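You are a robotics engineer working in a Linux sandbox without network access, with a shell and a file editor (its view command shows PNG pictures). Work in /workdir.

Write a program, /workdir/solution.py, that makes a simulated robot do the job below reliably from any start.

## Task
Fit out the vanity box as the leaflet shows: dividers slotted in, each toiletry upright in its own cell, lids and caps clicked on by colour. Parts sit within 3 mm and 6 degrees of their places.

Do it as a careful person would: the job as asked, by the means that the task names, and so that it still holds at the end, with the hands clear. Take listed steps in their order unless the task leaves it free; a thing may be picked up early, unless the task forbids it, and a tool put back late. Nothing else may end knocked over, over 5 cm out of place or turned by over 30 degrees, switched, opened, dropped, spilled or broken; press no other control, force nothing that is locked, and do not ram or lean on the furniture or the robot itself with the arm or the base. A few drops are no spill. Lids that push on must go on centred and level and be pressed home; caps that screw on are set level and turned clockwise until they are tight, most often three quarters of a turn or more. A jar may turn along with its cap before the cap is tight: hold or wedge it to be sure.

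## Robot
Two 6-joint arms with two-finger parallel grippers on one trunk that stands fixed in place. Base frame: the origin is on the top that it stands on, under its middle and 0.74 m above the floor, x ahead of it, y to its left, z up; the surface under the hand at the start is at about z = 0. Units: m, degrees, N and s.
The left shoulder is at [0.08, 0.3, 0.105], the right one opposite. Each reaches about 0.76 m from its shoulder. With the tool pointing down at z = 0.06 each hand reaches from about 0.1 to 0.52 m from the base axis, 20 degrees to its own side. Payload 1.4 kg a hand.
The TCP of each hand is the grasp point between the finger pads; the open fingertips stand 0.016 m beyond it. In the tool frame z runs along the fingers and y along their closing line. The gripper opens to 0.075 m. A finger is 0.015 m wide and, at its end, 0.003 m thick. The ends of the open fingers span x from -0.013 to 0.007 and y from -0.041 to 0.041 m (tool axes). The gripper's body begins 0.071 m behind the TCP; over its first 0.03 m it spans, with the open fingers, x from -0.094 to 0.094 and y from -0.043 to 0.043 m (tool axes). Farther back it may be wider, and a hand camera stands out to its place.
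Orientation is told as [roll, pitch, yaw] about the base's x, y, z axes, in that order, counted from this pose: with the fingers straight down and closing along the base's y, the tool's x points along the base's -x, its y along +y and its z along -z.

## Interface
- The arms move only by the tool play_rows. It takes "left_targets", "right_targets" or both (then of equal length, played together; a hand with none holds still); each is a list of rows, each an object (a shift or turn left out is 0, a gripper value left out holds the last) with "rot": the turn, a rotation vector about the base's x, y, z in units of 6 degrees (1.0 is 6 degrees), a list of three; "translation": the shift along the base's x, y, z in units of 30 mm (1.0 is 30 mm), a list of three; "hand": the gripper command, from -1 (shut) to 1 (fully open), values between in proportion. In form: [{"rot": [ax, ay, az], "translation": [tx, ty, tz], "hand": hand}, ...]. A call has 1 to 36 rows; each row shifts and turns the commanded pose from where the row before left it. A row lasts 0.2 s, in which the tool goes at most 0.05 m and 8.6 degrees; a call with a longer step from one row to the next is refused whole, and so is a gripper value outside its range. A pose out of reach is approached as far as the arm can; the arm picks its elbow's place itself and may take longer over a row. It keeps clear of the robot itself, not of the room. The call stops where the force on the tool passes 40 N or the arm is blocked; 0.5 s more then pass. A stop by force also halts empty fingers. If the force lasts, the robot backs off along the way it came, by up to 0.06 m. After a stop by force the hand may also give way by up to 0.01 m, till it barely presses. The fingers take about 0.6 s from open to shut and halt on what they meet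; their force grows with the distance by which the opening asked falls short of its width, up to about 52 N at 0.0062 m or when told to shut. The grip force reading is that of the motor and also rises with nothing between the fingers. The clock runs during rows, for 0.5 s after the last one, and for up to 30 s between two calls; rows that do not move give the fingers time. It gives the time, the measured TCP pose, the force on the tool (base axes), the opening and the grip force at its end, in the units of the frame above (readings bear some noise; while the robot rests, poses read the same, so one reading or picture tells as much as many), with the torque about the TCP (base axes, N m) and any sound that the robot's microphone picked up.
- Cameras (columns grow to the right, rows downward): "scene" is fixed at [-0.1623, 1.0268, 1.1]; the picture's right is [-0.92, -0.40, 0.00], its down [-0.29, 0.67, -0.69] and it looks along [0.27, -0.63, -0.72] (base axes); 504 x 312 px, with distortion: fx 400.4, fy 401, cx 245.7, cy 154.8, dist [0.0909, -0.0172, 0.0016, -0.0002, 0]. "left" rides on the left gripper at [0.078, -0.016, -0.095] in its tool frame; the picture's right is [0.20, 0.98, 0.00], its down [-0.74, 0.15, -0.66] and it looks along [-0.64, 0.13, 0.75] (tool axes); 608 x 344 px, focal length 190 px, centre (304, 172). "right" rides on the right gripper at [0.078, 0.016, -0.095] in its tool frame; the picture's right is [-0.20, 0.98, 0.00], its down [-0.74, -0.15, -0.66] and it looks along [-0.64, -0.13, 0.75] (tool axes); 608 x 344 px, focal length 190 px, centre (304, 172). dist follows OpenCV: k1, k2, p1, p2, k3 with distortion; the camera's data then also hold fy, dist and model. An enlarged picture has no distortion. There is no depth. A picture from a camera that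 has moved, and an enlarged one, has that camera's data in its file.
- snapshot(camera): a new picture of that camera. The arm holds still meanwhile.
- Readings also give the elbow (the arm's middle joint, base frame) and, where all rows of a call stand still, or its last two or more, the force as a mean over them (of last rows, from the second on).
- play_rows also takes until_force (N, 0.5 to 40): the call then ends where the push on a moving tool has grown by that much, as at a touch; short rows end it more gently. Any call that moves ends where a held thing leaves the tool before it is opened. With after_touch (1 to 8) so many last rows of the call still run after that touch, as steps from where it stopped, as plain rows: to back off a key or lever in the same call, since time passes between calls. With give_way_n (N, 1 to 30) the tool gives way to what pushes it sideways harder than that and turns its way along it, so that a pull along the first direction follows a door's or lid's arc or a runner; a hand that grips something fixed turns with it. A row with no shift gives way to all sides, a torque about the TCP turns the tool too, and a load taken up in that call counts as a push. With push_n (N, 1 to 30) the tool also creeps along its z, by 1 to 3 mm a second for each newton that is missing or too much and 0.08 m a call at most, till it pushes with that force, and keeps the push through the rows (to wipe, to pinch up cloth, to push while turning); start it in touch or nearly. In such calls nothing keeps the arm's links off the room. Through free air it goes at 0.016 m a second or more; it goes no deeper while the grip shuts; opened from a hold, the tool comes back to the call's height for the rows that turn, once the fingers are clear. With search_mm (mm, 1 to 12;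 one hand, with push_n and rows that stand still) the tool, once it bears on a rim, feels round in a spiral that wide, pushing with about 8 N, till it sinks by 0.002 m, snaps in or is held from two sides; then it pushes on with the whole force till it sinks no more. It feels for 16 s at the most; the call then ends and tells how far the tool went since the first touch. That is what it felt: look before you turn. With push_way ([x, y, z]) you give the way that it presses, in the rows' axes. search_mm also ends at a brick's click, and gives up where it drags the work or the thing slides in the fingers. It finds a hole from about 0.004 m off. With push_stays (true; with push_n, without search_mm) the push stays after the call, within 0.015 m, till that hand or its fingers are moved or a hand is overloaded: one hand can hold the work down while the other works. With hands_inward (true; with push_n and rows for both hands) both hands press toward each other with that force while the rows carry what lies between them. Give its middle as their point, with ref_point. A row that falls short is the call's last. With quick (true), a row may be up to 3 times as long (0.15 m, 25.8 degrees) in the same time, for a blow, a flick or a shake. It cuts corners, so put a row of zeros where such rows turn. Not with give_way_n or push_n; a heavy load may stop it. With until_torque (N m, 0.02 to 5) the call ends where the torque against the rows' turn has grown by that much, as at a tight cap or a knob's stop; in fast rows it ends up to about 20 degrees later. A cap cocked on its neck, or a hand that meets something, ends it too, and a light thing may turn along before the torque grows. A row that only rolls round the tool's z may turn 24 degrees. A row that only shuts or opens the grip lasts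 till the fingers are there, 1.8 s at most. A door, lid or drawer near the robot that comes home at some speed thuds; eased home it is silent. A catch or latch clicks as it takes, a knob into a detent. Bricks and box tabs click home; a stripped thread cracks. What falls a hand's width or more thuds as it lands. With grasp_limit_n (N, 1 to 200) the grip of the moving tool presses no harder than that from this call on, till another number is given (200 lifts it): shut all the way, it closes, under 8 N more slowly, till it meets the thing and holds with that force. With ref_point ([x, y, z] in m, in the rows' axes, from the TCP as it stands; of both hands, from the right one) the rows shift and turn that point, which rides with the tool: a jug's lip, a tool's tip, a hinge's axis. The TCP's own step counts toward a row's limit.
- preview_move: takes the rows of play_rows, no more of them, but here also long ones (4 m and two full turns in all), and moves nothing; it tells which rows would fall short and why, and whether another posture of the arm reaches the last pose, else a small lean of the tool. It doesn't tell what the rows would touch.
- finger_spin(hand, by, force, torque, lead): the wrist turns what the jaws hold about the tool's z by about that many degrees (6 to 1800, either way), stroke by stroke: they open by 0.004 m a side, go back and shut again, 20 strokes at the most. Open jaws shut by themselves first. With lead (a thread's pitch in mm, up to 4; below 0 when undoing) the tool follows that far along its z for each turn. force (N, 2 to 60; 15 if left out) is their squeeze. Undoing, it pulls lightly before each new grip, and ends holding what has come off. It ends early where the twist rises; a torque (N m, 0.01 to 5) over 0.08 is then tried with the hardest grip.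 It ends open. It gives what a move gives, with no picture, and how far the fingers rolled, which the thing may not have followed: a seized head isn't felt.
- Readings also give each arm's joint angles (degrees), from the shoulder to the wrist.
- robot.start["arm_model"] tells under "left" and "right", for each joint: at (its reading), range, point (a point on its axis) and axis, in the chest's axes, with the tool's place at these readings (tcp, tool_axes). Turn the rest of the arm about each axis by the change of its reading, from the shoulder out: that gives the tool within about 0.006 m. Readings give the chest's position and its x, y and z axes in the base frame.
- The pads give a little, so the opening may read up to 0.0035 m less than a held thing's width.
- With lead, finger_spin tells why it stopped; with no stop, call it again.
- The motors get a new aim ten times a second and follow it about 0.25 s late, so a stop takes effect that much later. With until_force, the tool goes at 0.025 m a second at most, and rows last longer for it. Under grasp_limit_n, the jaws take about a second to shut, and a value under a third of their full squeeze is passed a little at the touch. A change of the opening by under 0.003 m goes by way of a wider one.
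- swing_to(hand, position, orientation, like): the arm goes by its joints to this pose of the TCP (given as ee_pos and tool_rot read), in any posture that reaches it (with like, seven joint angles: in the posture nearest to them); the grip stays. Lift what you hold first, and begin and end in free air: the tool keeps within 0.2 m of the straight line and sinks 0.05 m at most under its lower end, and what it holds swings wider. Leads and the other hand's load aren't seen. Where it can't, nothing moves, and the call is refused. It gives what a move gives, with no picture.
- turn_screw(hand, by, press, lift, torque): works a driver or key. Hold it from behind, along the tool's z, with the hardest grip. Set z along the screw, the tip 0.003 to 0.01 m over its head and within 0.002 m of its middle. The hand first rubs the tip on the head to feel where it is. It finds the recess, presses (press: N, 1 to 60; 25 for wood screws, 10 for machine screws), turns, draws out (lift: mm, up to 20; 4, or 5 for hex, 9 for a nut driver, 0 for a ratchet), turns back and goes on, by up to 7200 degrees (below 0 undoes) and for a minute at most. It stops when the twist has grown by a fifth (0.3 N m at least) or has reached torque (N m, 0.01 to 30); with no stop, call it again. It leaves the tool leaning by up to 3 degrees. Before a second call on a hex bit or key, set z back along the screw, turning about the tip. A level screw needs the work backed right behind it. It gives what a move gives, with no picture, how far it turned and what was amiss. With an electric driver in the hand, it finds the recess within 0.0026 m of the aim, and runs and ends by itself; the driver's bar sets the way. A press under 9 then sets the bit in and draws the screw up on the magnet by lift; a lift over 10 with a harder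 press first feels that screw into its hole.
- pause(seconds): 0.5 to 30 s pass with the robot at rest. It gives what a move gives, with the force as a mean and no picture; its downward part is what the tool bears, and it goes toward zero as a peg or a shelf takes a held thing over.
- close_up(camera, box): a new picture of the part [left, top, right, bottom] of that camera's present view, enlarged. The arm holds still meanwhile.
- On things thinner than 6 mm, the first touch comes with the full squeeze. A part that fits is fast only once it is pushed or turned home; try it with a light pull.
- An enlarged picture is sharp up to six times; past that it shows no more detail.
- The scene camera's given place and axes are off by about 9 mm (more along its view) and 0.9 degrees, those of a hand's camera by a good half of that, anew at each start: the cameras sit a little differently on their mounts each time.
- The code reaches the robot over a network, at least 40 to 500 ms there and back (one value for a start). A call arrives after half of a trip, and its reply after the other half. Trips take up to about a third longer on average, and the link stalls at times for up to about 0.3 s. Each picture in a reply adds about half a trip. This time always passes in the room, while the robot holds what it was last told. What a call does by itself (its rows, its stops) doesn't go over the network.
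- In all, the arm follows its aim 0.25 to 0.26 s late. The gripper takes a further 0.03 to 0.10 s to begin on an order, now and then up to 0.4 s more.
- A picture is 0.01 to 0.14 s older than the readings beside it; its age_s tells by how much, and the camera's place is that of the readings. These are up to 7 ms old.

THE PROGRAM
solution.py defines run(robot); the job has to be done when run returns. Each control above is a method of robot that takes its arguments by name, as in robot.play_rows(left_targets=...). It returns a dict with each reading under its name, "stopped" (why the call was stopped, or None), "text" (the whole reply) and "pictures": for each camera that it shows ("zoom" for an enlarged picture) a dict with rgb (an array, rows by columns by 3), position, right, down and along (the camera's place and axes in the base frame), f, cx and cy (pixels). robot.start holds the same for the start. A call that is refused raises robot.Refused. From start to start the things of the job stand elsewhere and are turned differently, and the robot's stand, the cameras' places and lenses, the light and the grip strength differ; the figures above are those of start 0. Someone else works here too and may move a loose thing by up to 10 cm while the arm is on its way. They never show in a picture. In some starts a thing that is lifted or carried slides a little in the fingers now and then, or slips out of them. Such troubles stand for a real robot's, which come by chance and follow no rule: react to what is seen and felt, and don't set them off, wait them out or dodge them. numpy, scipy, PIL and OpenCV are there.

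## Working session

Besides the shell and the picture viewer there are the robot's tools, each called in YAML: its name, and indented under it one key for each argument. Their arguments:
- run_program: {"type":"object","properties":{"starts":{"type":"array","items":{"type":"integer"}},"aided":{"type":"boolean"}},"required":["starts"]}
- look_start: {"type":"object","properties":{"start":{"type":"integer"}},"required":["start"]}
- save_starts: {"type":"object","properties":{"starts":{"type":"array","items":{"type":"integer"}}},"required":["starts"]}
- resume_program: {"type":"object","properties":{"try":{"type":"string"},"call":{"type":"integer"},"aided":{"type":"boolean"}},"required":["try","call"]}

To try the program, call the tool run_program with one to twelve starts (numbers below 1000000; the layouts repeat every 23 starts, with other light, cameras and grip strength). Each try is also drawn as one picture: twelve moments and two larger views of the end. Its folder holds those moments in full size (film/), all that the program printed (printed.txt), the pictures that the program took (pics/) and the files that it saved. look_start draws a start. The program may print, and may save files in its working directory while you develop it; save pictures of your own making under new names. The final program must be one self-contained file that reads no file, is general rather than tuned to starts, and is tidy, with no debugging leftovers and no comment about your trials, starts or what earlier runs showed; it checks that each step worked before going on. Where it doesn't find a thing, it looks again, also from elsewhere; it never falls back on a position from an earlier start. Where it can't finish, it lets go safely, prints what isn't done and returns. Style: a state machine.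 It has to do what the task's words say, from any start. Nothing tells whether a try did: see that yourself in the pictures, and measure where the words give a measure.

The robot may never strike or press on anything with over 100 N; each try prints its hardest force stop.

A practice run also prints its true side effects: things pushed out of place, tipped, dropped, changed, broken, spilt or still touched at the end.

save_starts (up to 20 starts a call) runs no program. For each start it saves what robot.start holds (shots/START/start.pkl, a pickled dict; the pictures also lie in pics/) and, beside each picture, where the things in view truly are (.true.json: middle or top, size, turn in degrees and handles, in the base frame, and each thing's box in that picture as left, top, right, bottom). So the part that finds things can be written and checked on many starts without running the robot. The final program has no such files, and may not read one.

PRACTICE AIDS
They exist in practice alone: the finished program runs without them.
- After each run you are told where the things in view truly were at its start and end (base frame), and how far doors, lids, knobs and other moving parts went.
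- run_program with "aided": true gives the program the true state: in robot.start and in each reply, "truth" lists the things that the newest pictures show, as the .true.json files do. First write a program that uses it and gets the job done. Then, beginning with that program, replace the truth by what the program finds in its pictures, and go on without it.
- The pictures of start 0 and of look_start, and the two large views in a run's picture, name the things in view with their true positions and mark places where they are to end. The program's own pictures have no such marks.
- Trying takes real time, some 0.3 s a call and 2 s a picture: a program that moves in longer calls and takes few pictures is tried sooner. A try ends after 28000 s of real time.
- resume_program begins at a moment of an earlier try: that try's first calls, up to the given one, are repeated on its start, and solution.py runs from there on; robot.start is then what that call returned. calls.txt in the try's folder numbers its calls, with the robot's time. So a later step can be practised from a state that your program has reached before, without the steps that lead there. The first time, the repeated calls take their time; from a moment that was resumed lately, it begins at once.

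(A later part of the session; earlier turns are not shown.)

```bash
cd /workdir && cat src/k_room.py src/l_grasps.py
```

```text
# ---------------------------------------------------------------- what is known to be where

def table_top(low, high):
    return Thing("table", Blocks([cuboid(*np.c_[low, high] / MM, (-20, -2), "table")]), np.eye(4))


def nearest_turn(part, T, like):
    """The pose T, turned about the part's own axis in a way that changes nothing, to come closest to another pose."""
    R = T[:3, :3].T @ like[:3, :3]
    angle = np.arctan2(R[1, 0] - R[0, 1], R[0, 0] + R[1, 1])
    return T @ flat_pose(0, 0, angle if part.round else np.pi * np.round(angle / np.pi))


STANDING, REGISTERED = firmness((3, 3, 0.4), (0.4, 0.4, 3)), firmness(0.35, 0.05)


class Room:
    """The things on the table as last seen, and the walls behind it and to its right."""

    def __init__(self, rng):
        self.rng = rng
        self.box = Thing("vanity box", box_shape(), paint="felt")
        self.leaflet = Thing("leaflet", leaflet_shape(), paint="paper")
        self.boards = [Thing("board", board_shape(rails), paint="board") for rails in (True, False)]
        self.parts = leaflet_parts()
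        self.stands = [post(0, 0, 52, 45), post(0, 0, 42, 900)]
        for s in SIDES.values():
            self.stands += [post(0.06, 0.3 * s, 42, 100), slab("stand", (22, 98), (300 * s - 102, 300 * s + 102), (0, 12))]
        self.any_leaflet = slab("leaflet", (470, 900), (-900, 900), (0, 900))
        self.any_part, self.unsure = slab("part", (-100, 800), (-900, 900), (-900, 120)), True
        self.box_lost = False
        self.bound(0.66, -0.40)
        self.top = table_top((-0.2, -1.1), (1.0, 1.1))

    def things(self, *without):
        """All that is found on the table."""
        found = [thing for thing in [self.box, self.leaflet] + self.boards + self.parts if thing.T is not None]
        return self.stands + [thing for thing in found if thing not in without]

    def obstacles(self, *without):
        """The things, the walls, and the spaces in which something not yet found may stand."""
        unknown = [self.any_leaflet] * (self.leaflet.T is None) + [self.any_part] * self.unsure
        return self.things(*without) + self.walls + unknown

    def lift_for(self, part, T):
        """How far a part has to go straight up from a pose to be clear of the box or of its host."""
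        if part.kind == "cover":
            return 18 * MM
        return (RIM - FLOOR + (12 if part.kind == "divider" else 6)) * MM if self.in_box(T[:3, 3]) else 15 * MM

    def in_box(self, point):
        return (np.abs(apply(inv(self.box.T), point)[:2]) < self.box.shape.bounds[1][:2]).all()

    def move_box(self, T, *without):
        """Puts the box, and what is in it, at a new pose."""
        move = T @ inv(self.box.T)
        for part in self.parts:
            if part.T is not None and part not in without and self.in_box(part.centre):
                part.T = move @ part.T
        self.box.T = T

    def ground(self, part):
        """Lowers or lifts a part outside the box onto the table or board that it must be resting on."""
        foot = part.corners[part.corners[:, 2].argmin()]
        edge = min(np.max(np.abs(apply(inv(board.T), foot)[:2]) - board.shape.bounds[1][:2]) for board in self.boards)
        levels = np.array([0.0] * int(edge > -8 * MM) + [BOARD_TOP * MM] * int(edge < 8 * MM))
        step = levels[np.abs(levels - foot[2]).argmin()] - foot[2]
        if step > -12 * MM and not self.in_box(part.centre):
            part.T = shifted(part.T, step * EZ)

    def goal(self, part):
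        return (part.host or self.box).T @ part.home

    def bound(self, back, right):
        """Sets where the walls begin."""
        self.back, self.right = back, right
        self.top = table_top(*self.table)
        self.walls = [slab("wall", (back / MM + 5, 1500), (-1500, 1500), (0, 1200)),
                      slab("wall", (-900, 1500), (-1500, right / MM - 5), (0, 1200)),
                      slab("next table", (-200, 900), (right / MM + 1210, 1800), (0, 120))]

    @property
    def table(self):
        """Two opposite corners of the table."""
        return np.array([-0.04, self.right]), np.array([self.back, self.right + 1.2])

    def evidence(self, shots, *without):
        return [Evidence(shot, self.things(*without) + [self.top]) for shot in shots]

    def best_of(self, evidence, thing, place, count):
        """The views that show most of a place."""
        points = np.r_[place[:2], 0.4 * thing.shape.bounds[1][2] + 0.01] + 0.5 * thing.reach * np.r_[np.eye(3)[:2], -np.eye(3)[:2], [[0, 0, 0]]]
        merit = np.array([each.votes(points, thing.cues)[1].mean() * each.view.f / norm(points[-1] - each.view.eye) for each in evidence])
        return [evidence[k] for k in np.argsort(-merit)[:count] if merit[k] > 0]

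    def refine(self, thing, shots, firm, stages=((0, 5), (0, 3), (0, 2))):
        """Fits a thing's edges in several views."""
        free = {thing: firm, **{shot: firmness(1, 0.25) for shot in shots[1:]}}
        cameras = [shot.T for shot in shots]
        fit = Fit(shots, self.things(thing) + [thing], free, (), stages)
        for shot, T in zip(shots, cameras):
            shot.T = T
        return fit

    def has_room(self, thing, *without):
        """Whether a thing's middle is over the table and not within another thing."""
        low, high = self.table
        others = [other.distance(thing.centre[None])[0] for other in self.things(*self.boards, *without)]
        return (low < thing.centre[:2]).all() and (thing.centre[:2] < high).all() and min(others) > 0.3 * np.ptp(thing.shape.bounds, axis=0).min()

    def candidates(self, evidence, thing, places, ground=(0.0, 0.0), turn=np.pi):
        """Poses near the places, each with its merit, best first."""
        found = []
        for place in places:
            best = self.best_of(evidence, thing, place, 8)
            for rest in thing.rests if best else ():
                merit, T = search(best, thing, place, rest, self.rng, ground, turn)
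                if self.has_room(thing.at(T), thing):
                    found.append((merit - 0.03 * (rest != UPRIGHT), T, best))
        return sorted(found, key=lambda each: -each[0])

    def find_box(self, shot, *without):
        """Seeks the box, with what is in it, round where it was; tells whether it shows."""
        within = [part for part in self.parts if part.T is not None and part not in without and self.in_box(part.centre)]
        marks = [self.box] + [part for part in within if part.kind == "divider" and part.placed]
        camera, found = shot.T, [(0.45, None)]
        moves = [flat_pose(*xy, yaw * DEG) for xy in itertools.product(np.arange(-0.1, 0.101, 0.008), repeat=2) for yaw in range(-30, 31, 6)]
        poses = self.box.T @ np.array(moves)
        evidence = self.evidence([shot], self.box, *within)
        merit = np.concatenate([weigh(evidence, self.box, batch) for batch in np.array_split(poses, 20)])
        for T in [self.box.T, *poses[np.argsort(-merit)[:24:3]]]:
            shot.T = self.box.T @ inv(T) @ camera
            fit = Fit([shot], marks + within[len(marks) - 1:], {shot: firmness(15, 3)}, marks, ((1, 7), (1, 4), (0, 5), (0, 2.5)))
            found.append((fit.share[self.box] * (fit.length[self.box] > 200), camera @ inv(shot.T) @ self.box.T))
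        shot.T, T = camera, max(found, key=lambda each: each[0])[1]
        if T is not None:
            self.move_box(flat_pose(*T[:2, 3], heading(T[:, 0])), *without)
            self.box_lost = False
        return T is not None

    def find_front(self, shots):
        """Turns the box so that the wall with the yellow plate is its front; tells whether the views leave no doubt."""
        wall = np.array([(x, -95.5, z) for x in range(-48, 49, 3) for z in (20, 23, 27, 30)]) * MM
        plate, beside = np.abs(wall[:, 0]) < 26 * MM, np.abs(wall[:, 0]) > 35 * MM
        poses, weights = [self.box.T @ flat_pose(0, 0, yaw) for yaw in (0, np.pi)], np.zeros(2)
        for shot, (k, T) in itertools.product(shots, enumerate(poses)):
            points = apply(T, wall)
            to, uv = points - shot.eye, shot.project(points)
            seen = shot.inside(uv) & (cast(shot.hiders + self.things(), shot.eye, unit(to))[1] > norm(to) - 3 * MM)
            if min(seen[plate].mean(), seen[beside].mean()) > 0.3:
                yellow = sample(shot.soft, uv[:, None])[:, 0] / shot.white @ [0, 1, -0.7] + 0.02
                contrast = np.median(yellow[plate & seen]) / max(np.median(yellow[beside & seen]), 0.02)
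                size = np.clip(np.mean(unit(to) @ T[:3, 1] * shot.f / norm(to)) / 200, 0, 1) ** 2
                weights[k] += size * np.clip((contrast - 1.45) / 0.4, -1, 1)
        self.box.T = poses[weights.argmax()]
        self.box.note = weights  # dev
        return np.ptp(weights) > 1.2

    def find_walls(self, shots):
        """The walls begin where a dark skirting runs along the table."""
        xs, ys = np.arange(0, 0.9, 0.005), self.box.T[1, 3] - np.arange(-0.55, 0.85, 0.005)
        votes, seen = tally(self.evidence(shots), ["skirting"], xs, ys, [0.0])[..., 0]
        beside = np.abs(np.abs(ys - self.box.T[1, 3]) - 0.42) < 0.1
        back = np.flatnonzero((votes[:, beside].sum(1) > 0.35 * seen[:, beside].sum(1) + 5) & (xs > 0.55))
        right = np.flatnonzero((votes[20:120].sum(0) > 0.4 * seen[20:120].sum(0) + 5) & (ys < -0.37))
        self.bound(xs[back[0]] if len(back) else self.back, ys[right[0]] if len(right) else self.right)

    def fit_fixture(self, thing, evidence, poses, least):
        """Gives a thing that stands flat the one of the poses at which its edges fit best, if they fit well enough."""
        found = [(least, None)]
        for thing.T in poses:
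            shots = [each.view for each in self.best_of(evidence, thing, thing.centre, 6)]
            fit = self.refine(thing, shots, firmness((25, 25, 0.1), (0.01, 0.01, 5)), ((2, 6), (2, 4), (1, 4), (0, 4), (0, 2.5)))
            found.append((fit.share[thing], thing.T))
        thing.T = max(found, key=lambda each: each[0])[1]

    def find_leaflet(self, shots):
        """Its foot is a line with paper right behind it and none before it."""
        evidence = self.evidence(shots, self.leaflet)
        xs, ys = np.arange(0.36, self.back, 0.005), self.box.T[1, 3] + np.arange(-0.5, 0.5, 0.005)
        votes, seen = tally(evidence, ["paper"], xs, ys, [7 * MM])[..., 0]
        pattern = np.full((11, 95), -1.0)
        pattern[5:, 5:-5] = 1
        score = cv2.filter2D(votes / (seen + 1), -1, pattern, borderType=cv2.BORDER_CONSTANT)
        i, j = np.unravel_index(score.argmax(), score.shape)
        self.fit_fixture(self.leaflet, evidence, [flat_pose(xs[i], ys[j] + aside) for aside in (0, -0.03, 0.03)], 0.6)

    def find_boards(self, shots):
        """The rack is to the left of the box, the plain board to its right."""
        evidence, (low, high), y = self.evidence(shots, *self.boards), self.table, self.box.T[1, 3]
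        for board, area in zip(self.boards, (((low[0], y), high), (low, (high[0], y)))):
            places = likely_places(evidence, board, *area, 1)
            self.fit_fixture(board, evidence, [T for _, T, _ in self.candidates(evidence, board, places * 2, turn=0.05)], 0.4)

    def find_dividers(self, shots):
        """The dividers begin in the slots of the rack."""
        evidence, rack = self.evidence(shots), self.boards[0]
        for part, x in zip(self.parts, RACK_SLOTS):
            part.T = rack.T @ flat_pose(x * MM, 0, np.pi / 2, BOARD_TOP * MM)
        for part in self.parts[:len(RACK_SLOTS)]:
            views = [each.view for each in self.best_of(evidence, part, part.centre, 6)]
            self.refine(part, views, firmness((2, 2, 1), (1, 1, 0.5)), ((0, 3), (0, 2)))

    def find_part(self, part, shots, low, high, level=BOARD_TOP):
        """Seeks a part within an area, up to some level in mm, by its paints; its edges decide among the best poses."""
        evidence = self.evidence(shots, part)
        found = self.candidates(evidence, part, likely_places(evidence, part, low, high, 3), (0.0, level * MM))
        tried = [(0.0, None)]
        for merit, part.T, best in found[:4]:
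            if merit > max(0.0, 0.6 * found[0][0]):
                fit = self.refine(part, [each.view for each in best[:5]], firmness((6, 6, 4), 15))
                merit = weigh(best, part, part.T[None])[0]
                if fit.share[part] > 0.3 and merit > 0:
                    tried.append((merit + 0.5 * fit.share[part], part.T))
        part.note, part.T = max(tried, key=lambda each: each[0])  # dev
        part.T = max(tried, key=lambda each: each[0])[1]
        if part.T is not None:
            self.ground(part)

    def recognise(self, part, shot):
        """The pose at which a close view shows a part near where it was last seen, or None."""
        evidence, foot = self.evidence([shot], part), part.corners[:, 2].min()
        poses = [(weigh(evidence, part, part.T[None])[0], part.T, 8)]
        if part.kind != "divider" or not self.stands_upright(part):
            found = self.candidates(evidence, part, [part.centre[:2]], (foot - 8 * MM, foot + 5 * MM))
            poses += [(merit, T, 3) for merit, T, _ in found if merit > found[0][0] - 0.25]
        tried = []
        for _, T, error in poses:
            trial = part.at(T)
            firm = firmness((4, 4, 2), (0.7, 0.7, 1.5)) if part.kind == "divider" and T is part.T else firmness(8, 10)
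            fit = Fit([shot], self.things(part) + [trial], {trial: firm}, (), stages_for(shot, trial, error))
            tried.append((fit.share[trial], fit.length[trial], weigh(evidence, part, trial.T[None])[0], trial.T))
        longest = max(length for _, length, _, _ in tried) + 1
        share, _, merit, T = max(tried, key=lambda each: (each[0] - 0.3) * each[1] / longest + 0.7 * each[2])
        say("recognise", [f"{s:.2f}/{n:.0f}/{m:.2f}/t{angle_between(T[:3, 2], EZ) / DEG:.0f}" for s, n, m, T in tried])  # dev
        return T if share > 0.35 and merit > -0.05 else None

    def stands_upright(self, part):
        return part.T[2, 2] > np.cos(12 * DEG)

    def register(self, shot, *without):
        """Fits a camera's pose to the box and the dividers in it; tells whether that worked."""
        camera, marks = shot.T, [self.box] + [part for part in self.parts if part.kind == "divider" and part.placed]
        fit = Fit([shot], self.things(*without), {shot: firmness(8, 1.5)}, marks, stages_for(shot, self.box, 8))
        length = sum(fit.length.values())
        share = sum(fit.share[mark] * fit.length[mark] for mark in marks) / (length + 1)
        say("register", f"{share:.2f}/{length:.0f}", (twist_to(camera, shot.T) * U6).round(1))  # dev
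        if share < 0.38 or length < 200:
            shot.T = camera
            return False
        return True

    def inspect(self, part, shots):
        """Finds a part in the box near where it is thought to be; tells whether it shows there."""
        if part.kind == "divider":
            free = {part: firmness((0.7, 0.7, 4), (0.7, 2, 0.3), part.T)}
        elif part.kind == "cover":
            free = {part: firmness((2, 2, 3), 3), part.host: STANDING}
        else:
            free = {part: STANDING}
        fit = Fit(shots, self.things(), {**free, **dict.fromkeys(shots, REGISTERED)}, (), stages_for(shots[0], part, 4))
        say("inspect", [f"{fit.share[p]:.2f}/{fit.length[p]:.0f}" for p in fit.share])  # dev
        return fit.share[part] > 0.35

    def is_home(self, part, shift=2 * MM, turn=3.5 * DEG):
        goal = nearest_turn(part, self.goal(part), part.T)
        ends = np.array([-EX, EX]) * part.size[0] / 2 if part.kind == "divider" else np.zeros((1, 3))
        off = (apply(part.T, ends) - apply(goal, ends)) * (1 if part.kind in ("divider", "cover") else [1, 1, 0])
        return norm(off).max() < shift and norm(twist_to(goal, part.T)[3:]) < turn




# ---------------------------------------------------------------- grips, and routes from grip to grip

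PAD = 11 * MM       # the middle of the contact lies this far beyond the TCP
PLAY = 2.5 * MM     # the least that each finger stands off a part before and after a grip
LEANS = (0, 8, 16, 25, 35, 45, 55, 70, 90, 110, 125, 135, 145, 160)


@lru_cache(maxsize=None)
def grips_of(part):
    """The ways to hold a part: the hand's poses in the part's frame, the widths, and what each way costs."""
    low, high = part.band
    heights = [h for h in high - np.array((2.5, 4, 5.5, 7, 10, 13) if part.kind == "cover" else (4, 8, 13, 20, 30)) if h > low + 3]
    sides, offsets = (0, 90) if part.kind == "carton" else (0,), (0, 14, 45, 58, 70) if part.kind == "divider" else (0,)
    line = np.arange(low, high)[:, None] * MM * EZ
    balls, radii = hand_balls("left", 0)
    grips = []
    for side, lean, x, h in itertools.product(sides, np.unique([LEANS, np.negative(LEANS)]), np.unique([offsets, np.negative(offsets)]), heights):
        R = spin(2, side * DEG) @ spin(1, -lean * DEG) @ DOWN
        grip = pose(np.array([x, 0, h]) * MM - PAD * R[:, 2], R)
        across, _, along = apply(inv(grip), line + x * MM * EX).T / MM
        contact = np.sum((np.abs(along - 2) < 14) & (across < 7) & (across > -17 + 0.8 * along))
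        tips = apply(grip, np.array([(x, 0, 16) for x in FINGER_LEVELS[0, 1:3]]) * MM)[:, 2].min()
        if part.kind == "cover" and abs(lean) < 60 and tips < 0.8 * MM:
            continue
        if contact >= 6 and (part.shape.distance(apply(grip, balls[radii > 0])) - radii[radii > 0]).min() > 5 * MM:
            grips.append((grip, np.abs(R[:, 1]) @ part.size, 14 / contact + abs(x) / 30 + (min(abs(lean), 60) / 40) ** 2))
    return tuple(map(np.array, zip(*grips)))


def turns_of(part):
    """The turns about its own axis that leave a part the same."""
    return pose(R=spin(2, np.arange(0, 360, 12 if part.round else 180) * DEG))


def way_out(hand):
    """Upward, but within the plane of the fingers."""
    return unit(EZ - hand[..., :3, 1] * hand[..., 2:3, 1])


def hand_gap(arm, hands, width, obstacles):
    """How far the hand stays from the obstacles at its poses and on the way out from them."""
    centres, radii = hand_balls(arm.side, round(width / MM))
    return np.min([gaps(apply(shifted(hands, up * way_out(hands)), centres), radii, obstacles) for up in (0, 0.02, 0.045)], 0)


class Stop:
    """A pose of a part at which a hand may take it or leave it, and what that costs each arm with each grip."""

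    def __init__(self, part, T, room, arms, grips):
        self.poses, lift = T @ turns_of(part), room.lift_for(part, T)
        self.costs = np.full((len(arms), len(grips[0]), len(self.poses)), np.inf)
        hands = self.poses @ grips[0][:, None]
        ground = [] if part.kind == "cover" and abs(T[2, 2]) > 0.5 else room.boards
        others = room.obstacles(part, part.host, part.cover, *room.boards)
        wanted = (hands[..., 2, 2] < -0.42) & (np.abs(hands[..., 2, 1]) < 0.45)
        for (a, arm), width in itertools.product(enumerate(arms), np.unique(grips[1])):
            g, t = np.nonzero(wanted & (grips[1] == width)[:, None])
            ends = shifted(hands[g, t], np.array([-3 * MM, lift])[:, None, None] * way_out(hands[g, t]))
            spare = arm.room(arm.posture_for(ends)).min(0)
            g, t, spare = (x[spare > 1.5 * DEG] for x in (g, t, spare))
            if len(g):
                postures, opening = arm.posture_for(hands[g, t]), width + 2 * PLAY
                below = clearance(arm, postures, ground, opening)
                links = gaps(apply(arm.base, link_balls(arm.side, postures))[:, 3:], LINK_RADII[3:] + 8 * MM, others)
                beside = np.minimum(hand_gap(arm, hands[g, t], opening, others), links)
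                cost = (grips[2][g] + 4 * DEG / spare + 2 * np.maximum(0, 1 - postures[:, 2] / (70 * DEG)) + 4 * hands[g, t, 2, 1] ** 2 + 0.5 * (1 + hands[g, t, 2, 2])
                        + 1.2 * MM / np.maximum(below, 1e-6) + 2.5 * MM / np.maximum(beside, 1e-6))
                for off in (twist_to(hands[g, t], tried) for who, tried in part.shunned if who is arm):
                    cost += 3 * np.exp(-(norm(off[:, :3]) / 0.04) ** 2 - (norm(off[:, 3:]) / (25 * DEG)) ** 2)
                self.costs[a, g, t] = np.where((below > 0.9 * MM) & (beside > 0.8 * MM), cost, np.inf)
        self.cost = self.costs.min(2)


class Leg:
    """One carry of a part: which arm, which grip, and the part's poses at both ends."""

    def __init__(self, arms, grips, start, end, final):
        a, g = np.unravel_index((start.cost + end.cost).argmin(), start.cost.shape)
        self.arm, self.final, self.grip, self.width = arms[a], final, grips[0][g], grips[1][g]
        self.retries = 0
        self.start, self.end = (stop.poses[stop.costs[a, g].argmin()] for stop in (start, end))


def free_places(part, room, arms):
    """Roomy places on the table or a board: some within easy reach of each arm, some of both."""
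    (x0, y0), (x1, y1) = room.table
    points = np.array([(x, y, 0.0) for x in np.arange(x0 + 0.05, x1 - 0.05, 0.015) for y in np.arange(y0 + 0.06, y1 - 0.06, 0.015)])
    space = np.min([thing.distance(points + 0.011 * EZ) for thing in room.obstacles(part, *room.boards)], 0)
    for board in room.boards:
        edge = np.max(np.abs(apply(inv(board.T), points)[:, :2]) - board.shape.bounds[1][:2], 1)
        points[edge < 0, 2] = BOARD_TOP * MM
        space = np.minimum(space, np.abs(edge) + 0.012)
    space = np.minimum(space, room.boards[0].distance(points + 0.011 * EZ))
    ease = np.array([-np.abs(norm(points - shoulder_axis(arm.side)) - 0.38) for arm in arms])
    places = []
    for merit in (*ease, ease.min(0)):
        merit = np.where(space > 0.6 * part.reach + 0.016, np.minimum(space, 0.085) + 0.35 * merit, -np.inf)
        for _ in range(3):
            best = points[merit.argmax()]
            if merit.max() > -np.inf and all(norm(best - place) > 0.04 for place in places):
                places.append(best)
            merit[norm(points - best) < 0.09] = -np.inf
    return places


def plan_leg(part, room, arms):
    """The first carry of the cheapest route to a part's place, with up to two stops on the table for a new grip.

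    If an arm holds the part already, it is the carry to such a stop.
    """
    def link(a, b):
        return (a.cost + b.cost).min() + LEG_COST

    def stop_on(place, R, above=0.0):
        return Stop(part, grounded(part, place[None], R[None], place[2:] + above)[0], room, arms, grips)

    grips, holder = grips_of(part), next((arm for arm in arms if arm.held), None)
    if holder:
        grips = [np.concatenate([each, [extra]]) for each, extra in zip(grips, (inv(holder.hold), holder.width + 2 * MM, 0))]
    start, end = (Stop(part, T, room, arms, grips) for T in (part.T, room.goal(part)))
    if holder:
        start.cost = np.full_like(start.cost, np.inf)
        start.cost[arms.index(holder), -1] = 0
    routes, least = [(np.inf if holder else link(start, end), end)], start.cost.min() + end.cost.min() + 2 * LEG_COST
    if holder or routes[0][0] > least + 3 and part.kind != "divider":
        upright = [spin(2, yaw * DEG) for yaw in ((0,) if part.round else (0, 45, 90, 135))]
        lying = [spin(2, yaw * DEG) @ spin(0, np.pi / 2) for yaw in range(0, 360, 45)]
        topples = part.kind == "cover" and part.T[2, 2] < -0.5 and part.size[2] > 0.6 * part.size[0]
        places, stops, others = free_places(part, room, arms), [], room.obstacles(part, *room.boards)
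        for rests in (upright, lying):
            for R, place in itertools.product(rests, places):
                corners = apply(grounded(part, place[None], R[None], place[2:]), part.shape.corners)
                if gaps(corners, np.zeros(corners.shape[1]), others)[0] > 8 * MM:
                    rest = stop_on(place, R)
                    stops.append((stop_on(place, R @ spin(0, 18 * DEG), MM) if topples and rests is lying else rest, rest))
            onward = [link(rest, end) for _, rest in stops]
            for (drop, rest), ahead in zip(stops, onward):
                ahead = min(ahead, *(link(rest, again) + more for (again, _), more in zip(stops, onward)))
                routes.append((link(start, drop) + (min(ahead, 30) if holder else ahead), drop))
            if min(cost for cost, _ in routes) < least + 9:
                break
    cost, first = min(routes, key=lambda route: route[0])
    if cost == np.inf:
        raise Trouble("no grip leads to its place")
    leg = Leg(arms, grips, start, first, first is end)
    leg.note = cost, start.cost.min(), end.cost.min()  # dev
    return leg


LEG_COST = 2.0
```

```bash
cd /workdir && cat src/m_rig.py dev/hooks.py dev/recorder.py dev/edit.py
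```

```text
# ---------------------------------------------------------------- the two arms in the room

REST = np.array([0, -42, 112, 75, 90, 0]) * DEG
TIPS = np.array([(0, -20, 12), (0, 20, 12), (0, 0, -15)]) * MM


def around(thing, margin):
    """Points that frame a thing with some room to spare."""
    return np.vstack([thing.corners + margin * way for way in np.r_[np.eye(3), -np.eye(3)]])


class Rig:
    """Moves the arms clear of each other and of the room, and takes the pictures."""

    def __init__(self, link, room, rng):
        self.link, self.arms, self.room, self.rng = link, link.arms, room, rng

    def other(self, arm):
        return self.arms[1 - self.arms.index(arm)]

    def other_body(self, arm, margin=0.0):
        other = self.other(arm)
        return other.body(other.posture, other.width, margin)

    def obstacles(self, arm):
        return self.room.obstacles(arm.held, arm.held and arm.held.cover) + self.other_body(arm, 15 * MM)

    def go(self, arm, q, opening=None):
        """Goes to a posture, by another way if the robot will not take the first."""
        width = arm.width if opening is None else max(arm.width, opening)
        for detour in range(4):
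            try:
                return arm.follow(*plan_path(arm, q, self.obstacles(arm), width, self.rng, detour), opening=opening)
            except OutOfBounds:
                if detour == 3:
                    raise

    def park(self, arm):
        if np.abs(arm.posture - REST).max() > 6 * DEG:
            self.go(arm, REST)

    def go_somewhere(self, arm, choose):
        """Goes to a posture that choose gives, asking for another while there is no way to it."""
        for tries_left in range(3, -1, -1):
            choice = choose()
            try:
                self.go(arm, choice[0])
                return choice
            except Trouble:
                if not tries_left:
                    raise

    def viewpoint(self, arm, points, **wishes):
        return viewpoint(arm, points, self.obstacles(arm), self.room.things() + self.other_body(arm), self.rng, **wishes)

    def face(self, points, arm=None, **wishes):
        """Brings a camera to where it sees the points: that of the given arm, or else the one that can see them better."""
        if arm is None:
            arm = min(self.arms, key=lambda each: self.viewpoint(each, points, **wishes)[1])
            self.park(self.other(arm))
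        self.go_somewhere(arm, lambda: self.viewpoint(arm, points, **wishes))
        return arm

    def scan(self, arm, cells, need, count):
        """Wide pictures of the cells that most need to be seen; need shrinks as they are."""
        arm.open_to(4 * MM)
        for _ in range(count):
            hiders = self.room.things() + self.other_body(arm)
            _, shown = self.go_somewhere(arm, lambda: lookout(arm, cells, need, self.obstacles(arm), hiders, self.rng))
            need *= 1 - 0.7 * shown
            yield arm.look()

    def hover(self, arm, hand, height, width):
        """Goes to the lowest place with room to spare, at least so high over a pose of the hand."""
        self.park(self.other(arm))
        postures = rise(arm, arm.posture_for(hand), height + 0.06, EZ if arm.held else way_out(hand))
        postures = postures[min(int(np.ceil(height / 0.01)), len(postures) - 1):]
        room = np.minimum(room_for(arm, postures, self.obstacles(arm), width), 12 * MM)
        self.go(arm, postures[room.argmax()], None if arm.held else width)

    def descend(self, arm, hand, down_to=0.0, insist=True):
        """Comes straight down toward a pose of the hand, aiming so far short of it; tells how far above that aim it ends.

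        Friction may halt the arm early, so it insists once where that is near.
        """
        way = EZ if arm.held else way_out(hand)
        aim = shifted(hand, down_to * way)
        q = arm.posture_for(aim)
        if arm.room(q) < -1.5 * DEG:
            raise OutOfBounds("a pose is out of reach")
        arm.follow(rise(arm, q, (arm.hand - aim)[:3, 3] @ way - 2 * MM, way)[::-1], 0.3)
        short = (arm.hand - aim)[:3, 3] @ way
        return self.descend(arm, hand, down_to, False) if insist and 3 * MM < short < 12 * MM else short

    def withdraw(self, arm, height):
        arm.follow(rise(arm, arm.posture, max(height, 0.01) + 0.005, EZ if arm.held else way_out(arm.hand)), 0.35)

    def back_off(self, arm, height):
        """Withdraws as far as the robot will."""
        for share in (1, 0.5, 0.2):
            with suppress(OutOfBounds):
                return self.withdraw(arm, share * height)

    def opening_for(self, arm, hand, width, *without):
        """How wide the fingers may open round a part at a pose of the hand."""
        others = self.room.obstacles(*without, *self.room.boards)
        openings = np.minimum(width + 2 * np.r_[PLAY, 4 * MM, 6 * MM, 9 * MM], WIDEST)
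        room = [min(hand_gap(arm, hand[None], each, others)[0], (each - width) / 2) for each in openings]
        return openings[np.argmax(room)]

    def watch_box(self, arm):
        """A picture of the box from where the hand is; the box and what is in it are put where they show from here."""
        shot = arm.look(self.room.box.corners)
        camera = shot.T
        if arm.held:
            shot.riders = shot.riders + [arm.held.at(inv(camera) @ arm.held.T)]
        if not self.room.register(shot, arm.held):
            raise BoxLost("the box is not where it was")
        self.room.move_box(camera @ inv(shot.T) @ self.room.box.T, arm.held)
        shot.place()
        return shot

    def call_witness(self, arm, points, facing, elevation):
        """Brings the other hand's camera to where it sees some points from the side; None if it cannot get there."""
        witness = self.other(arm)
        if witness.width > 8 * MM:
            witness.open_to(4 * MM)
        try:
            return self.face(points, witness, distance=0.23, elevation=elevation, facing=facing)
        except Trouble:
            return None

    def testimony(self, witness, points=None):
        """A witness's picture, placed by how the box shows in it and enlarged round any points; none if the box does not."""
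        shot = witness and witness.look(self.room.box.corners)
        if not shot or not self.room.register(shot):
            return []
        if points is not None:
            camera, shot = shot.T, witness.look(points)
            shot.T = camera
        return [shot]

    def watch_held(self, arm, shots, error, beside=None):
        """Finds how the held part sits in the fingers, if it is up to so many mm off from where it was thought to.

        beside maps other things that are to be found along with it to the firmness of their poses.
        """
        part = arm.held
        firm = firmness((error, 0.4, error), (0.7, 2 * error, 0.7), arm.hand)
        lever = np.eye(6)
        lever[:3, 3:] = np.cross(np.eye(3), apply(arm.hand, PAD * EZ) - part.T[:3, 3]).T
        fit = Fit(shots, self.room.things(), {part: lever.T @ firm @ lever, **(beside or {}), **dict.fromkeys(shots[1:], REGISTERED)}, (), stages_for(shots[0], part, error))
        say("held", [f"{fit.share[p]:.2f}/{fit.length[p]:.0f}" for p in fit.share], (twist_to(arm.hold, inv(arm.hand) @ part.T) * U6).round(1))  # dev
        if min(fit.share.values()) < 0.3:
            part.T = arm.hand @ arm.hold
            raise Trouble("the part does not show in the fingers")
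        arm.hold = inv(arm.hand) @ part.T


# ---- development hooks
U6 = np.r_[[1e3] * 3, [1 / DEG] * 3]
LINES = []
def say(*a):
    t = REC.log[-1][2]['t'] if 'REC' in globals() and REC.log and not isinstance(REC.log[-1][2], str) and 't' in REC.log[-1][2] else 0
    with np.printoptions(suppress=True, linewidth=200): LINES.append(f"[{len(REC.log) + OFFSET0 if 'REC' in globals() else 0}] " + ' '.join(map(str, a)))
OFFSET0 = 0
def true_error(job, part):
    tr = job.rig.link.reading.get('truth')
    if not tr: return ''
    tr = tr['things'] if isinstance(tr, dict) else tr
    box = [t for t in tr if t['name'] == 'vanity box']; mine = [t for t in tr if t['name'] == part.name]
    if box: job.true_box = flat_pose(*box[0]['centre'][:2], box[0]['yaw'] * DEG)
    if not mine or not hasattr(job, 'true_box'): return 'no truth'
    want = apply((part.host.home @ part.home) if part.host else part.home, part.middle)
    e = min((apply(inv(job.true_box), np.array(t['centre'])) - want for t in mine), key=norm)
    return f'TRUE {(e / MM).round(1)}'
STATES = {}
def checkpoint(job, state):
    import pickle
    room = job.room; things = [room.box, room.leaflet] + room.boards + room.parts
    leg = job.leg and {**job.leg.__dict__, 'arm': job.arms.index(job.leg.arm)}
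    STATES[len(REC.log) + OFFSET0] = pickle.dumps(dict(state=state.__name__, T=[x.T for x in things], back=room.back, right=room.right, unsure=room.unsure,
        parts=[(p.placed, p.attempts) for p in room.parts], witness=job.witness and job.arms.index(job.witness), clicked=job.clicked, part=job.part and room.parts.index(job.part), leg=leg, seen=getattr(job, 'seen', None),
        arms=[dict(errors=a.errors, white=a.white, given_mount=a.given_mount, focal=a.focal, centre=a.centre, size=a.size, drift=a.drift, hold=a.hold, held=a.held and room.parts.index(a.held)) for a in job.arms],
        aims=job.rig.link.aims, reading={k: v for k, v in job.rig.link.reading.items() if k not in ('pictures', 'truth')}))
    say('==', state.__name__, f"t={job.rig.link.reading['t']:.0f}")
    open('say.txt', 'w').write('\n'.join(LINES))
def restore(robot, S):
    class Proxy:
        Refused = robot.Refused
        start = {**S['reading'], 'pictures': {s: dict(position=[0, 0, 0], right=EX, down=EY, along=EZ, f=1, cx=1, cy=1, rgb=np.zeros((2, 2, 3))) for s in SIDES}}
        def __getattr__(s, n): return getattr(robot, n)
    job = Job(Proxy()); room = job.room; room.bound(S['back'], S['right']); room.unsure = S['unsure']
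    for x, T in zip([room.box, room.leaflet] + room.boards + room.parts, S['T']): x.T = T
    for p, x in zip(room.parts, S['parts']): p.placed, p.attempts = x[:2]
    for p in room.parts:
        if p.host and p.placed: p.host.wear_cover()
    job.witness = None if S.get('witness') is None else job.arms[S['witness']]; job.clicked = S.get('clicked')
    for a, d in zip(job.arms, S['arms']): a.__dict__.update(d); a.held = None if d['held'] is None else room.parts[d['held']]
    job.rig.link.aims = S['aims']; job.part = None if S['part'] is None else room.parts[S['part']]; job.seen = S['seen']
    if S['leg']: job.leg = Leg.__new__(Leg); job.leg.__dict__.update(S['leg']); job.leg.arm = job.arms[S['leg']['arm']]
    return job, getattr(job, S['state'])

def resumed(robot, folder, call):
    global OFFSET0
    import pickle
    OFFSET0 = call
    return restore(robot, pickle.loads(pickle.load(open(f'/workdir/runs/{folder}/log.pkl', 'rb'))['states'][call]))


# ---- development only
import pickle, time, traceback, resource
class Recorder:
    def __init__(s, robot):
        s.robot, s.start, s.Refused, s.log = robot, robot.start, robot.Refused, []
        s.pics = open('pics.bin', 'wb')
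    def small(s, r):
        if isinstance(r, str): return r
        out = {}
        for n, p in (r.get('pictures') or {}).items():
            data = cv2.imencode('.png', np.ascontiguousarray(p['rgb']), [cv2.IMWRITE_PNG_COMPRESSION, 1])[1].tobytes()
            out[n] = {**p, 'rgb': (s.pics.tell(), len(data))}; s.pics.write(data)
        return {**r, 'pictures': out}
    def __getattr__(s, name):
        def call(**k):
            t = time.time()
            try:
                r = getattr(s.robot, name)(**k)
            except s.Refused as e:
                s.log.append((name, k, str(e), 0)); print('REFUSED', name, e); raise
            s.log.append((name, k, s.small(r), time.time() - t))
            if r['stopped']: print(f'   [{len(s.log)}] stopped:', r['stopped'][:110])
            if 'hand out of reach' in r['text']: say('SHORT', r['text'].split('as the arm can:')[1][:110].split('\n')[0])
            return r
        return call
    def dump(s, **more):
        pickle.dump(dict(start=s.small(s.start), log=s.log, **more), open('log.pkl', 'wb')); s.pics.close()
_run = run
def run(robot):
    global REC, NOTES
    REC = Recorder(robot); NOTES = []; t = time.time(); c = time.process_time()
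    try:
        _run(REC)
    except Exception:
        print(traceback.format_exc()[-900:])
    finally:
        print(f'calls {len(REC.log)} pics {sum(n in ("snapshot", "close_up") for n, *_ in REC.log)} real {time.time() - t:.0f} cpu {time.process_time() - c:.0f} MB {resource.getrusage(0).ru_maxrss // 1000}')
        REC.dump(notes=NOTES, states=STATES, offset=OFFSET0); open('say.txt', 'w').write('\n'.join(LINES))
def path(p): return '/workdir/src/'+p+('' if p.endswith('.py') else '.py')
def sub(p,a,b):
    p=path(p);s=open(p).read();assert s.count(a)==1,(p,s.count(a),a[:60]);open(p,'w').write(s.replace(a,b))
def cut(p,a,b,new):
    p=path(p);s=open(p).read();i=s.index(a);j=s.index(b,i) if b else len(s);open(p,'w').write(s[:i]+new+s[j:])
```

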